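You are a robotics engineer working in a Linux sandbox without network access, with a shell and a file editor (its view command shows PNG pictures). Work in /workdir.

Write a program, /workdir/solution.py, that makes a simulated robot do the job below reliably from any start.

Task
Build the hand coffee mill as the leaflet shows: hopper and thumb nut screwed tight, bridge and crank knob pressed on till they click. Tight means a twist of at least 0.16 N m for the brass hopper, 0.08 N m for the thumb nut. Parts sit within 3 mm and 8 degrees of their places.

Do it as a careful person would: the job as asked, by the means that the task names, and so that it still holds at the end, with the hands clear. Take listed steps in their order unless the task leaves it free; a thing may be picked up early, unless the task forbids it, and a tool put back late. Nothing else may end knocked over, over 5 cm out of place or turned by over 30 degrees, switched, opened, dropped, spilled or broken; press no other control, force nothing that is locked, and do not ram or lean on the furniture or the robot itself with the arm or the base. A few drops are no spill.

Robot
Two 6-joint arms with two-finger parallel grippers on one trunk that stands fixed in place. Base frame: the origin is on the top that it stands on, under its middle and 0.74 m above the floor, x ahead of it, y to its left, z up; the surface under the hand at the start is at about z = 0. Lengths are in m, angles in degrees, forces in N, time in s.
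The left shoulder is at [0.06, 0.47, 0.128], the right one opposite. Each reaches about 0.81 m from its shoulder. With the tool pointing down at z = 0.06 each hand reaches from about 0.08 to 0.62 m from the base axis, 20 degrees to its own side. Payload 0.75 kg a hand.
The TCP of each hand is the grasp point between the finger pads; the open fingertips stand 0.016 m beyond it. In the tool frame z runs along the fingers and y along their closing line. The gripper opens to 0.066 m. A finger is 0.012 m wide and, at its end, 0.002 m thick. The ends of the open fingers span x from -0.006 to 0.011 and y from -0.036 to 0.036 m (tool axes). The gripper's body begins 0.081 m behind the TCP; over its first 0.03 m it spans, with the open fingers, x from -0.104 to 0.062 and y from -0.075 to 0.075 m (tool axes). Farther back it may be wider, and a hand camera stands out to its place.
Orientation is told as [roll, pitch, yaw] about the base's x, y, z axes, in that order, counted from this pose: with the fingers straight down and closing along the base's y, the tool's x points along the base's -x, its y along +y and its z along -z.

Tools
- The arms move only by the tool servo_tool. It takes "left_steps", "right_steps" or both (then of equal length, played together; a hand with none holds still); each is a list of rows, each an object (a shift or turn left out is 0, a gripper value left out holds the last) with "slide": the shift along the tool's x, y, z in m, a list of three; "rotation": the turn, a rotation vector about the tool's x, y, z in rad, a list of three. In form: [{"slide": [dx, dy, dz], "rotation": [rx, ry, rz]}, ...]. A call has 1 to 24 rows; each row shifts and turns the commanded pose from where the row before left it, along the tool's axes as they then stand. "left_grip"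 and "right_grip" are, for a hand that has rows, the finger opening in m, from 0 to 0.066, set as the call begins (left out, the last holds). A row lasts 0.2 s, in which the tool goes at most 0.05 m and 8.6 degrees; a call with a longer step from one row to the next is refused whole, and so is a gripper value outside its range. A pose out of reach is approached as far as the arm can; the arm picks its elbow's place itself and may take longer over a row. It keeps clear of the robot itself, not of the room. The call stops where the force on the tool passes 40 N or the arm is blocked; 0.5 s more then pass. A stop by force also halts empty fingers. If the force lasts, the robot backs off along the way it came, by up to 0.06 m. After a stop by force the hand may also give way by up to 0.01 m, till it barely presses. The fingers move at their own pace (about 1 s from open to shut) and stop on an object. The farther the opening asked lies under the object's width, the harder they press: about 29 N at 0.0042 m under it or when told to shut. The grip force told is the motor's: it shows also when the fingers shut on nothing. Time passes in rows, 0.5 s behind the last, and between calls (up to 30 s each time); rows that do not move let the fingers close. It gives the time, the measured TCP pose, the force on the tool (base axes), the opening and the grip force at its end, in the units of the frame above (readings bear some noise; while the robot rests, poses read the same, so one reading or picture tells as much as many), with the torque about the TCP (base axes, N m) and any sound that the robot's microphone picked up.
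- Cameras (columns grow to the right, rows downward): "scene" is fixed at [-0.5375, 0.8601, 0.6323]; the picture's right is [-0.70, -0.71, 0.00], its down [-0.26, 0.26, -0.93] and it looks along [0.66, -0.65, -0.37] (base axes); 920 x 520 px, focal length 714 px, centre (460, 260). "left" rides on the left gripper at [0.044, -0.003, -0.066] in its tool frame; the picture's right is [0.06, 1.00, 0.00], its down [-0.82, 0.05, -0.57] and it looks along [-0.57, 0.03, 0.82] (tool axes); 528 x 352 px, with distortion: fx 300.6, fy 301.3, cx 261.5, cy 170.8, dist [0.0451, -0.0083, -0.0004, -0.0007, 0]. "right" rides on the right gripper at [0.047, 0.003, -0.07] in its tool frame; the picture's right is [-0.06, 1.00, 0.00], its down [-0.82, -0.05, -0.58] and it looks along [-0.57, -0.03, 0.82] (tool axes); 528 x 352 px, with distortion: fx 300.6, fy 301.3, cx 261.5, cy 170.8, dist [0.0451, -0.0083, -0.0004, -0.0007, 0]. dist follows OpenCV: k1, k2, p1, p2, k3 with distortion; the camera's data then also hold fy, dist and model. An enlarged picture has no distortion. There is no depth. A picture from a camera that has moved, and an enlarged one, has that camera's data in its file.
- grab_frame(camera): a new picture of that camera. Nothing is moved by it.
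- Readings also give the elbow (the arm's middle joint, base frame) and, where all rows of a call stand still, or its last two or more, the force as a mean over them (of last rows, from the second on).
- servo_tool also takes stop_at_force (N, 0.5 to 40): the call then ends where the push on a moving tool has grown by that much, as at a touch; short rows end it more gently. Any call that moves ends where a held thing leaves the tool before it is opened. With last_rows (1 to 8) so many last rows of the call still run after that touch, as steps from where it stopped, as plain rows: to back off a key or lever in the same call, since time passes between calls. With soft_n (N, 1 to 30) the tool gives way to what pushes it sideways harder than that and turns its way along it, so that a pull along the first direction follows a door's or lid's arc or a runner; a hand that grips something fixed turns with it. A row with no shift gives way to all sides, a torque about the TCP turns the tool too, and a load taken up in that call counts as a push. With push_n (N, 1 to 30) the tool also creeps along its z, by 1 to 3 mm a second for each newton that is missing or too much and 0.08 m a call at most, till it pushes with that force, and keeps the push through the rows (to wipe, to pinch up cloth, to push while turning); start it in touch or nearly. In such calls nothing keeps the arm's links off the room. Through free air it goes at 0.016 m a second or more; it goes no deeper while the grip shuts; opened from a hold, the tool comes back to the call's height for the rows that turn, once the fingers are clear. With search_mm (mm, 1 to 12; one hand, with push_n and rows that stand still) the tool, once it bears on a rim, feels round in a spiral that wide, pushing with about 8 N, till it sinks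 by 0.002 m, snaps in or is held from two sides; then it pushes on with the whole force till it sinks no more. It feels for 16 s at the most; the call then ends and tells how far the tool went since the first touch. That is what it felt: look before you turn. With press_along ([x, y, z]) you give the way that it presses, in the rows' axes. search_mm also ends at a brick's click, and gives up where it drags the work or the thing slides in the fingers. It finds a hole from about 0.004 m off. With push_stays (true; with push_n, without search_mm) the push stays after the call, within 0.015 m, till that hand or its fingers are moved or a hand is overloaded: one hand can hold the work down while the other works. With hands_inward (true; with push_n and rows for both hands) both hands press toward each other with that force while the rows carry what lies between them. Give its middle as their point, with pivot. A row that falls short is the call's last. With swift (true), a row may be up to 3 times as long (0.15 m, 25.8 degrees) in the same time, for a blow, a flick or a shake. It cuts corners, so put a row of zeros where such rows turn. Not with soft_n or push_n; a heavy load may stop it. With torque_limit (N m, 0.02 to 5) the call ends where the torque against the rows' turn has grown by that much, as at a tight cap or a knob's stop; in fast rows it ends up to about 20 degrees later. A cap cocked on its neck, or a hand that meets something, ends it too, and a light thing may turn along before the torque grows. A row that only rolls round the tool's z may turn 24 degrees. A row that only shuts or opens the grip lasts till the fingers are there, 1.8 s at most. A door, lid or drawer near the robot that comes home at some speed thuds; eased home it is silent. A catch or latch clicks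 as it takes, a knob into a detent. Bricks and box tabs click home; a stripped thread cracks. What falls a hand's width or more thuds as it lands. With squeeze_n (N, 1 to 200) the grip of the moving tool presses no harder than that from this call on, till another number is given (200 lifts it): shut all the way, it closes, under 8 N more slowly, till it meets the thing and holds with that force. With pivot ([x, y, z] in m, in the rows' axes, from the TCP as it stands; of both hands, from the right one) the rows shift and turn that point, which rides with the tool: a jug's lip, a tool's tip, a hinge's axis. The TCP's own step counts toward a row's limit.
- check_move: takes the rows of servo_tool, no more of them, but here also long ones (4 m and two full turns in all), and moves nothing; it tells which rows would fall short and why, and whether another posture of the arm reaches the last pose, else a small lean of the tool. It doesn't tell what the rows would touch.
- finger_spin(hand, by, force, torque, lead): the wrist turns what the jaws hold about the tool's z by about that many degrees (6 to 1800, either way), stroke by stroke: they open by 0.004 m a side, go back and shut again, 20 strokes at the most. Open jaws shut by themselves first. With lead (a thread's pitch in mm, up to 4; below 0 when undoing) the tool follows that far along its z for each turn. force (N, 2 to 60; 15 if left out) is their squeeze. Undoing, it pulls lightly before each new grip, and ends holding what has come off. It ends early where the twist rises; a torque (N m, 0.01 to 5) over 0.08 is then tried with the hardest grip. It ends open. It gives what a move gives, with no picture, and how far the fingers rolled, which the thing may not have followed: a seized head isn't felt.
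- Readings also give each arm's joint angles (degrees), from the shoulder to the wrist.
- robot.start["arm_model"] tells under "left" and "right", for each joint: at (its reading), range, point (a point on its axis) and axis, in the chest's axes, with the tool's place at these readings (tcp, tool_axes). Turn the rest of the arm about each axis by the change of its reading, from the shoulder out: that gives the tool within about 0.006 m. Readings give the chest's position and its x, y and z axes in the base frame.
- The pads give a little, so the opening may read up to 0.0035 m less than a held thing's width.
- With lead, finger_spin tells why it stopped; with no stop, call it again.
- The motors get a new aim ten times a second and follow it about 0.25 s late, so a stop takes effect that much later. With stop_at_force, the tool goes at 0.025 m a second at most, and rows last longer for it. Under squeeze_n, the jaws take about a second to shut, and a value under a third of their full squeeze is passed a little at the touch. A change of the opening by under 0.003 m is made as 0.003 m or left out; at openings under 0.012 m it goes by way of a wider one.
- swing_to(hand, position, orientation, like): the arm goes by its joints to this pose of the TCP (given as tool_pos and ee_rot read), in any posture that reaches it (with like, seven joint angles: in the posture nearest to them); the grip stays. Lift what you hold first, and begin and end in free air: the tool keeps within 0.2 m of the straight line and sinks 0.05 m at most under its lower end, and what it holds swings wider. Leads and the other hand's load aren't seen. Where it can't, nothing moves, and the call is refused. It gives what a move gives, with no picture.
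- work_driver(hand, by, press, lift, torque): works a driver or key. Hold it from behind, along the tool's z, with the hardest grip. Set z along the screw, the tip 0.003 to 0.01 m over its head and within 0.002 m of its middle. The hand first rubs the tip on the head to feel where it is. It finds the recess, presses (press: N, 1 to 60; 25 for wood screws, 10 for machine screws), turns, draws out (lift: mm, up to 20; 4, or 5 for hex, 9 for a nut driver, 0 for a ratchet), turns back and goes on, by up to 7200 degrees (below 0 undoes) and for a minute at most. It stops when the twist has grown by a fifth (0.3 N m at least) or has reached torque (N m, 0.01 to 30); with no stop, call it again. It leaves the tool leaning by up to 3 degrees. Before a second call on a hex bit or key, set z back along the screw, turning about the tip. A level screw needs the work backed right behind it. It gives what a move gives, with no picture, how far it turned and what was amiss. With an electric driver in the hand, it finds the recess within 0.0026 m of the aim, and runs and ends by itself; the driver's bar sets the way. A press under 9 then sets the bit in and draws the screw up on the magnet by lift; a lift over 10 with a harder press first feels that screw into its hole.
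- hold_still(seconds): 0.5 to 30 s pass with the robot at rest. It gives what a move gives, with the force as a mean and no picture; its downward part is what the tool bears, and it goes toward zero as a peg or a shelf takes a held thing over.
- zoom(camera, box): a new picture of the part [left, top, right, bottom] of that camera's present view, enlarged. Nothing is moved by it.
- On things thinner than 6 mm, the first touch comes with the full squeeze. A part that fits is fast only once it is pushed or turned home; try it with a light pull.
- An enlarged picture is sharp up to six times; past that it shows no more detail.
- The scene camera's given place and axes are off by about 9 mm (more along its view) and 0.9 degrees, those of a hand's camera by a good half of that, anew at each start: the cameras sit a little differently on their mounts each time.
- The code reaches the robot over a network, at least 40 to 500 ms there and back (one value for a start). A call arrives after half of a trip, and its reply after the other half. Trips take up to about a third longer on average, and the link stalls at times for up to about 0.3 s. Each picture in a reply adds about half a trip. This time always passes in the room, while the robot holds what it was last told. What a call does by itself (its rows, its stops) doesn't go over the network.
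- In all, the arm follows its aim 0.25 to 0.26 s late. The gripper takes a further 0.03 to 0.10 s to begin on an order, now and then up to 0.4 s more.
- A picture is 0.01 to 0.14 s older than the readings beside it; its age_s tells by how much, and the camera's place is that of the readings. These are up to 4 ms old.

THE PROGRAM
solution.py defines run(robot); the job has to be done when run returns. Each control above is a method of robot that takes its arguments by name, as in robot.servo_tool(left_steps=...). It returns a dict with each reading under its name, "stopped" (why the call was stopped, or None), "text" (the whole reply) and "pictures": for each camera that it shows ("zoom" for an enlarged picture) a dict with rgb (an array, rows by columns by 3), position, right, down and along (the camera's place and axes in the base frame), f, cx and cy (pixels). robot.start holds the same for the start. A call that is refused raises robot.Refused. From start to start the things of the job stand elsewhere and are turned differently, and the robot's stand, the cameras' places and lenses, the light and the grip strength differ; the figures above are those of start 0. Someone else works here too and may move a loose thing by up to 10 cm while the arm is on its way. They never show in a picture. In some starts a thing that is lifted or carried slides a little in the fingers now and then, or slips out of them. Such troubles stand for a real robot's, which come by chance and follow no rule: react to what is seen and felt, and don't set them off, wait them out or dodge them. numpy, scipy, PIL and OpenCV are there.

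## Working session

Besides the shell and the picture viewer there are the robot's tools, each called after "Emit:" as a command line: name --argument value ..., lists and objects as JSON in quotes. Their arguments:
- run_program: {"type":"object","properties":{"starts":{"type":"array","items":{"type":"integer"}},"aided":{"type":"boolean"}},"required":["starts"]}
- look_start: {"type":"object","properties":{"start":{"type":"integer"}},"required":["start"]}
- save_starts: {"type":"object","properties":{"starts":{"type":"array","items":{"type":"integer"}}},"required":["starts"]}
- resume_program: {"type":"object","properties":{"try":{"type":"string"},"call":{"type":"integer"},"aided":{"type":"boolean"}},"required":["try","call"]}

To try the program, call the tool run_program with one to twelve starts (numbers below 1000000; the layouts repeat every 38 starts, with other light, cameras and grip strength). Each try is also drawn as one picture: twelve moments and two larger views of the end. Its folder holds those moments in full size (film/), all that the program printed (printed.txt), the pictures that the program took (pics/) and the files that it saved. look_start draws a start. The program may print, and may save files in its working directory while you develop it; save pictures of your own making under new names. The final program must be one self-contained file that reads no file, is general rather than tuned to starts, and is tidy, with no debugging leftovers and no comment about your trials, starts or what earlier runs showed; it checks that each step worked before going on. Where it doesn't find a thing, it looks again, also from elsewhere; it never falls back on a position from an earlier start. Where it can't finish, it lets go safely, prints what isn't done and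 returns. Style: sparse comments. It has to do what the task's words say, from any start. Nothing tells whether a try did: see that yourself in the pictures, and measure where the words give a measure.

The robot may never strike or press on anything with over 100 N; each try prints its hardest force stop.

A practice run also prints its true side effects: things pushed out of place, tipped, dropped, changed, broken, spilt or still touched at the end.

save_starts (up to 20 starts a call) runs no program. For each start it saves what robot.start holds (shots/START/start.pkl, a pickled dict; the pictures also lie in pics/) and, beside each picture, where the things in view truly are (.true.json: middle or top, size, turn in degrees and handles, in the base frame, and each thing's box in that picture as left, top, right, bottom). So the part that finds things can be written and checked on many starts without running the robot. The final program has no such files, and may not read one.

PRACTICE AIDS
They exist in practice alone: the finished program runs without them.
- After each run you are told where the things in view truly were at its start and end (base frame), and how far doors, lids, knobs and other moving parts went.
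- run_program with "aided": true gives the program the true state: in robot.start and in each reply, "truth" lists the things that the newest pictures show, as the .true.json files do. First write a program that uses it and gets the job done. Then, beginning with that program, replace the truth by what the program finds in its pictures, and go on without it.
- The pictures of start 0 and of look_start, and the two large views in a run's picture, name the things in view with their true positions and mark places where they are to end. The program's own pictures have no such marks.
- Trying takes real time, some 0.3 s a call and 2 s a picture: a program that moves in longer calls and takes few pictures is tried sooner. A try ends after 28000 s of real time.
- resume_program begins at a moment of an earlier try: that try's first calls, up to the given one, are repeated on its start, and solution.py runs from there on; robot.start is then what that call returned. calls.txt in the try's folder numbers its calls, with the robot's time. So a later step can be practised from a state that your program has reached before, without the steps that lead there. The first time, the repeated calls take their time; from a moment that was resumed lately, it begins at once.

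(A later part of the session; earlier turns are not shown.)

View /tmp/a.png

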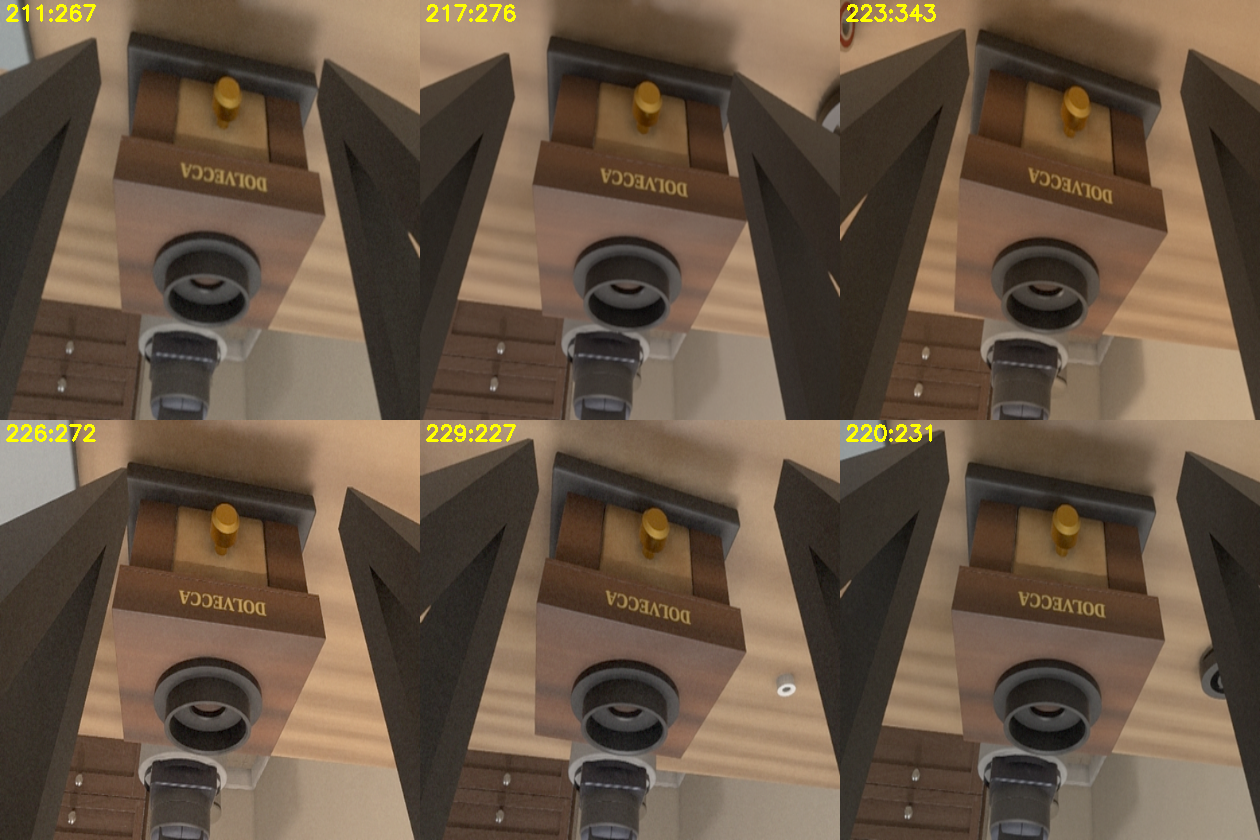

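View /tmp/b.png

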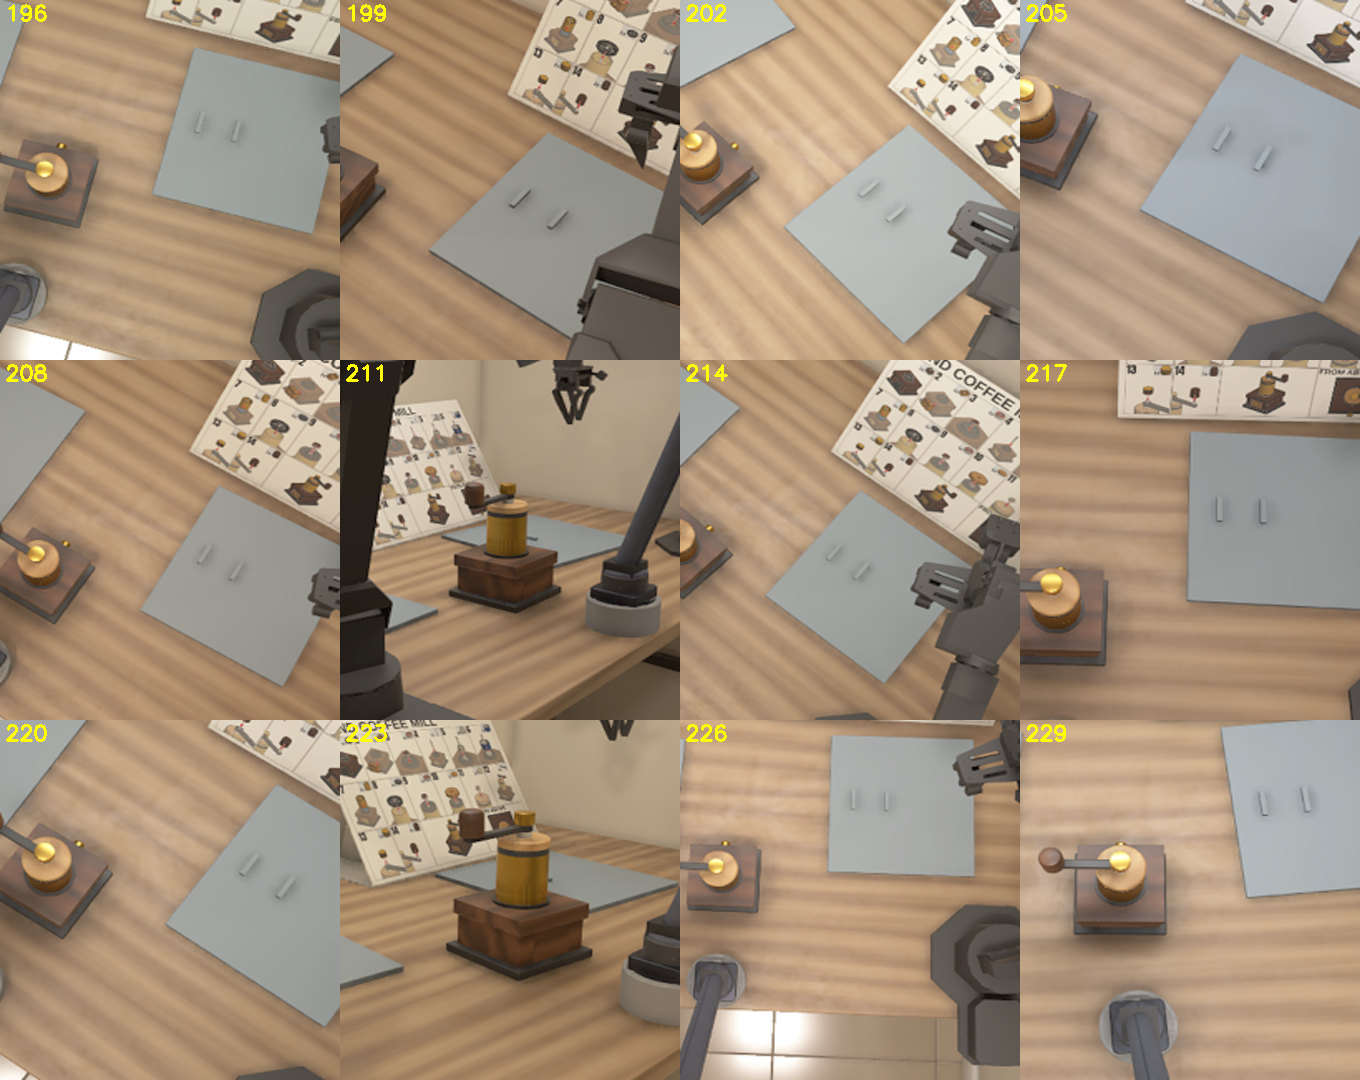

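```bash
cd /workdir && grep -n "clicked" solution.py; grep -n "def press_home" -A32 solution.py; grep -n "def press(" -A32 solution.py; grep -n "BRIDGE" solution.py; grep -n "def click_knob" -A50 solution.py
```

```text
583:        self.lost, self.clicked, self.parked, self.busy = False, False, False, False
653:            self.clicked |= 'snap' in reply['text'] or 'click' in reply['text']
2125:        turn, arm.clicked = plan(arm, arm.held.T)[1], False
2192:            return arm.clicked if part.kind is BRIDGE else above() < MM + 0.02 * gap
2220:        if part.kind is BRIDGE and not arm.clicked:
2221:            raise Trouble('the bridge has not clicked')
2372:            if not (self.see_knob(arm, (1,)) or seen or arm.clicked):
2385:            if not arm.clicked:
2386:                raise Trouble('the knob has not clicked')
2211:    def press_home(self, seat, top, gap, forces=FORCES):
2212-        """Presses till the newest part is felt or seen at its seat."""
2213-        part, arm = self.fresh, self.arm_for(self.fresh.kind)
2214-        if abs(self.press(arm, seat, top, gap, forces)) > 1.3 * MM + 0.02 * gap:
2215-            above = self.seen_above(arm, seat)
2216-            if above > 4 * MM and part.kind is CRANK:
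2217-                self.disown('has not found the flats of the spindle')
2218-            if above > 1.6 * MM:
2219-                raise Trouble('the %s is not right down' % part.kind.name)
2220-        if part.kind is BRIDGE and not arm.clicked:
2221-            raise Trouble('the bridge has not clicked')
2222-        part.T[2, 3] = seat
2223-
2224-    def stack(self, kind, gates, seat, gap, drop=0.0):
2225-        if not self.fresh:
2226-            self.release(self.lower(kind, [(gate, NUDGES) for gate in gates], seat + drop)[0])
2227-        self.press_home(seat, kind.height, gap)
2228-
2229-    def fit_spindle(self):
2230-        """The fingers keep it straight, and slide along it till the palm takes over the push."""
2231-        arm, seat, palm = self.left, 0.0595, 0.032
2232-
2233-        def above():
2234-            return self.tips_height(arm) - palm - seat
2235-
2236-        def at(by):
2237-            foot = self.axis(0.08)[:3, 3]
2238-            return pose(foot, rock * 0.8 * DEG) @ pose(-foot) @ hand(seat + by - slide)
2239-
2240-        if not self.fresh:
2241-            _, hand, height = self.lower(SPINDLE, [(0.084, WIDE_NUDGES)], 0.079, leans=FORWARD)
2242-            slide = above() + seat - height()
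2243-            for count, rock in enumerate(ROCKS):
2186:    def press(self, arm, seat, top, gap, forces=FORCES):
2187-        """Presses the newest part with the fingertips, `top` above its foot, and gives how far above its seat it stays."""
2188-        def above():
2189-            return self.tips_height(arm) - top - seat
2190-
2191-        def home():
2192-            return arm.clicked if part.kind is BRIDGE else above() < MM + 0.02 * gap
2193-
2194-        def at(by):
2195-            return self.upright_at(arm, seat + top + by, 0.004) @ pose(TIPS, rock * 0.6 * MM / gap) @ pose(-TIPS)
2196-
2197-        part = self.fresh
2198-        self.come_over(arm, part.T[2, 3] + top + 0.009, gap)
2199-        for count, rock in enumerate(ROCKS[:len(forces) + 1]):
2200-            clear = at(part.T[2, 3] - seat + 0.006)
2201-            arm.move(clear, 0.05, gap)
2202-            arm.settle(clear, 0.7 * MM, 3)
2203-            self.drive(arm, at, above, home, forces * (1 + 0.05 * count))
2204-            result = above()
2205-            part.T = pose(EZ * (seat + max(result, 0)), EZ * heading(part.T[:3, 0]))
2206-            if home():
2207-                break
2208-        self.rise(arm, 0.02)
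2209-        return result
2210-
2211-    def press_home(self, seat, top, gap, forces=FORCES):
2212-        """Presses till the newest part is felt or seen at its seat."""
2213-        part, arm = self.fresh, self.arm_for(self.fresh.kind)
2214-        if abs(self.press(arm, seat, top, gap, forces)) > 1.3 * MM + 0.02 * gap:
2215-            above = self.seen_above(arm, seat)
2216-            if above > 4 * MM and part.kind is CRANK:
2217-                self.disown('has not found the flats of the spindle')
2218-            if above > 1.6 * MM:
337:BRIDGE = Kind('bridge', bridge_shape(), DARK, across(60, 14, 7.5))
1304:RIGHT_PARTS = (LID, BRIDGE, CRANK, NUT, KNOB, SPACER)
2192:            return arm.clicked if part.kind is BRIDGE else above() < MM + 0.02 * gap
2220:        if part.kind is BRIDGE and not arm.clicked:
2414:                ('the bridge', lambda: self.stack(BRIDGE, [TOP - 0.003, 0.142], 0.136, 0.05, 0.0015)),
2355:    def click_knob(self):
2356-        """Pressing from above would lever the crank, so the left hand pinches knob and crank together. It also lines them up."""
2357-        arm, knob = self.left, self.fresh
2358-
2359-        def pinch(out):
2360-            turn = hand_turn(INWARD, 88 * DEG) @ rot(-EZ * 90 * DEG)
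2361-            return pose(apply(self.case.T @ knob.T, 0.0115 * EZ), turn) @ pose((-0.003, 0, -0.006 - out))
2362-
2363-        for again in range(3):
2364-            knob.T = pose((*knob.T[:2, 3], 0.178))
2365-            self.visit(arm, apply(self.case.T, (0.04, 0, 0.18)), 0.18, 0, 15)
2366-            self.see_mill(arm)
2367-            seen = self.see_knob(arm)
2368-            astray = heading(knob.T[:3, 3]) * seen
2369-            if again and abs(astray) < 4 * DEG:
2370-                return
2371-            self.go(arm, arm.solve(pinch(0.045)), OPEN)
2372-            if not (self.see_knob(arm, (1,)) or seen or arm.clicked):
2373-                knob.T[2, 3] = 0
2374-                self.disown('is not on its pin')
2375-            arm.settle(pinch(0.03), MM, 2)
2376-            arm.move(pinch(0), 0.04)
2377-            arm.settle(pinch(0), 0.7 * MM, 3)
2378-            arm.grip(0)
2379-            arm.grip(None)
2380-            if abs(astray) > 2 * DEG:
2381-                knob.T = pose(turn=-astray * EZ) @ knob.T
2382-                arm.settle(pinch(0), 1.3 * MM, 3)
2383-            self.let_go(arm, OPEN)
2384-            self.back_off(arm)
2385-            if not arm.clicked:
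2386-                raise Trouble('the knob has not clicked')
2387-
2388-    def fit_knob(self):
2389-        """The pin is far for the right arm, which therefore only puts the knob within reach of the left."""
2390-        arm = self.left
2391-        if not self.fresh:
2392-            self.view_crank(arm)
2393-            self.lower(KNOB, [(0.195, NUDGES)], 0.178, self.pin, self.see_crank)
2394-            self.release(arm)
2395-            arm.move(arm.tool() @ pose(-0.03 * EZ), 0.05, learn=False)
2396-        self.click_knob()
2397-
2398-    def clear_hands(self):
2399-        for arm in self.arms:
2400-            if arm.held:
2401-                self.lay_down(arm)
2402-            self.park(arm)
2403-
2404-    def steps(self):
2405-        return [('finding the case', self.calibrate),
```

```bash
cd /workdir && cat runs/053_start217/printed.txt; head -5 runs/053_start217/calls.txt; awk '{print $4,$5,$6,$7,$8}' runs/053_start217/calls.txt | sort | uniq -c; for r in runs/052_start*; do echo $r $(grep -i "bridge" $r/out.txt | tail -1 | cut -c1-160); done; cat dev/h.py | head -70
```

```text
The hopper took a twist of about 0.29 N m.
The thumb nut took a twist of about 0.17 N m.
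The mill is built.
1 1.4 s servo_tool
2 1.4 s zoom
3 3.7 s servo_tool
4 3.8 s zoom
5 5.2 s servo_tool
      6 hold_still    
    890 servo_tool    
    179 zoom    
runs/052_start156 TRUE case [203.0 1.0] y85 t0 z0..90 | drawer [16.0 -1.0] y85 t0 z14..54 | bearing [0.00 -1.00] y73 t0 z76..84 | burr [0.00 -1.00] y-102 t0 z80..106 | lid [0.00
runs/052_start161 TRUE case [198.0 2.0] y97 t0 z0..90 | drawer [16.0 2.0] y97 t0 z14..54 | bearing [0.00 0.00] y-33 t0 z76..84 | spindle [0.00 0.00] y-150 t1 z59..189 | burr [-1.
runs/052_start177 TRUE case [232.0 -16.0] y116 t0 z0..90 | drawer [15.0 7.0] y116 t0 z14..54 | bearing [0.00 0.00] y-125 t0 z147..155 | spindle [0.00 0.00] y-176 t1 z59..188 | bu
runs/052_start179 TRUE case [195.0 -3.0] y97 t0 z0..90 | drawer [16.0 2.0] y97 t0 z14..54 | burr [0.00 -1.00] y15 t0 z80..106 | lid [-1.00 0.00] y-6 t0 z150..161 | spacer [-1.00
runs/052_start183 TRUE case [187.0 1.0] y85 t0 z0..90 | burr [-1.00 -1.00] y85 t1 z86..106 | burr [-1.00 0.00] y-66 t0 z80..106 | lid [-1.00 0.00] y113 t0 z150..161 | spacer [-2.
runs/052_start184 TRUE case [199.0 4.0] y92 t0 z0..90 | burr [0.00 0.00] y161 t0 z80..106 | lid [-1.00 0.00] y3 t0 z150..161 | spacer [-1.00 0.00] y-20 t1 z161..170 | crank [-1.0
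runs/052_start185 TRUE case [204.0 -2.0] y91 t0 z0..90 | bearing [0.00 0.00] y-166 t179 z76..84 | burr [0.00 -1.00] y173 t0 z80..106 | lid [0.00 0.00] y65 t0 z150..161 | spacer [
runs/052_start186 TRUE case [196.0 5.0] y91 t0 z0..90 | spindle [-1.00 0.00] y150 t1 z59..189 | burr [0.00 0.00] y145 t1 z86..106 | burr [0.00 -1.00] y-27 t0 z80..106 | lid [-1.0
runs/052_start188 TRUE case [196.0 0.0] y91 t0 z0..90 | burr [-1.00 0.00] y-1 t0 z86..106 | burr [0.00 0.00] y-153 t0 z80..106 | lid [-1.00 -1.00] y21 t0 z150..161 | spacer [-1.0
runs/052_start190 TRUE case [195.0 1.0] y89 t0 z0..90 | bearing [-1.00 0.00] y-165 t1 z147..155 | spindle [-1.00 0.00] y86 t1 z59..189 | burr [0.00 -1.00] y8 t1 z86..106 | burr [
runs/052_start193 TRUE case [191.0 1.0] y83 t0 z0..90 | drawer [16.0 -1.0] y84 t0 z14..54 | bearing [0.00 1.00] y117 t1 z147..155 | spindle [0.00 1.00] y139 t1 z59..189 | burr [0
runs/052_start195 TRUE case [191.0 -1.0] y89 t0 z0..90 | drawer [16.0 0.0] y89 t0 z14..54 | bearing [-1.00 0.00] y-81 t0 z76..84 | spindle [-1.00 0.00] y-151 t0 z59..188 | burr [
import pickle,glob,time,traceback,builtins
U=np.r_[[MM]*3,[DEG]*3]
_out=None; _robot=None
def fmt(a):
    if isinstance(a,(float,np.floating)): return f'{a:.3f}' if abs(a)<0.25 and a else f'{a:.2f}' if abs(a)<3 else f'{a:.1f}'
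    if isinstance(a,np.ndarray): return '['+' '.join(f'{x:.1f}' if abs(a).max()>1.3 else f'{x:.2f}' for x in a.ravel())+']' if a.size else '[]'
    if isinstance(a,tuple): return '('+' '.join(map(fmt,a))+')'
    return str(a)
def say(*a):
    global _out
    _out=_out or open('out.txt','w'); _out.write(' '.join(map(fmt,a))+'\n'); _out.flush()
def print(*a):
    say('!!',_robot.n,*a); builtins.print(*a)
def note(name,view,fit,was=None,tag='see'):
    _robot.note(view=(name,fit.T,view.camera),q=view.q,side=view.arm.side,gap=view.arm.gap,tool=view.tool,tag=tag,was=was,score=fit.score,held=view.arm.held and (view.arm.held.kind.name,view.arm.held.T))
    say(f' {tag}#{_robot.n}',name,round(fit.score,2),fit.count or '',gap_to(was,fit.T)/U if was is not None else '')
KINDS_BY={k.name:k for k in list(globals().values()) if isinstance(k,Kind)}
class Pk(pickle.Pickler):
    def persistent_id(s,o):
        if isinstance(o,Kind): return ('kind',o.name)
        if isinstance(o,Log): return ('robot',)
        if isinstance(o,type) and globals().get(o.__name__) is o and o.__module__==__name__: return ('class',o.__name__)
def restore(robot,path):
    class Up(pickle.Unpickler):
        def persistent_load(s,p): return KINDS_BY[p[1]] if p[0]=='kind' else robot if p[0]=='robot' else globals()[p[1]]
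    b,n=Up(open(path,'rb')).load(); robot.n=n
    return b
def tell():
    if 'truth' not in _robot.start: return
    seen=[t for t in truth(_robot.r.grab_frame(camera='scene'))]; _robot.n+=1
    c=[t for t in seen if t['name']=='mill case']
    if c: say('TRUE',' | '.join(f"{t['name'].split()[-1]} {fmt(np.round((np.array(t['centre'])-(c[0]['centre'] if t is not c[0] else 0))[:2]*1000))} y{t['yaw']:.0f} t{t['tilt']} z{t['foot_top_z'][0]*1000:.0f}..{t['foot_top_z'][1]*1000:.0f}" for t in seen if norm((np.array(t['centre'])-c[0]['centre'])[:2])<0.1))
def run(robot):
    global _robot
    _robot=robot=Log(robot); t0=time.time()
    def off(path):
        m=restore(robot,path); return sum(norm(a.q/DEG-np.array(robot.start[a.side+'_joint angles'])[[0,1,3,4,5,6]]) for a in m.arms if a.side+'_joint angles' in robot.start)
    mill=restore(robot,min(glob.glob(f'/workdir/runs/{RESUME[0]}*/ck_{RESUME[1]}.pkl'),key=off)) if RESUME else Mill(robot)
    steps=mill.steps()
    for number,(name,step) in enumerate(steps):
        if RESUME and number<RESUME[1]: continue
        if number>LAST: break
        Pk(open(f'ck_{number}.pkl','wb')).dump((mill,robot.n)); say('=====',number,name,'call',robot.n,'t',round(time.time()-t0))
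        try: ok=mill.attempt(step)
        except Exception: say(traceback.format_exc()); raise
        if number>1: tell()
        if not ok:
            print('Not done from',name); mill.attempt(mill.clear_hands); return
    print('The mill is built.' if LAST>15 else 'stopped as asked',robot.n,round(time.time()-t0))
```

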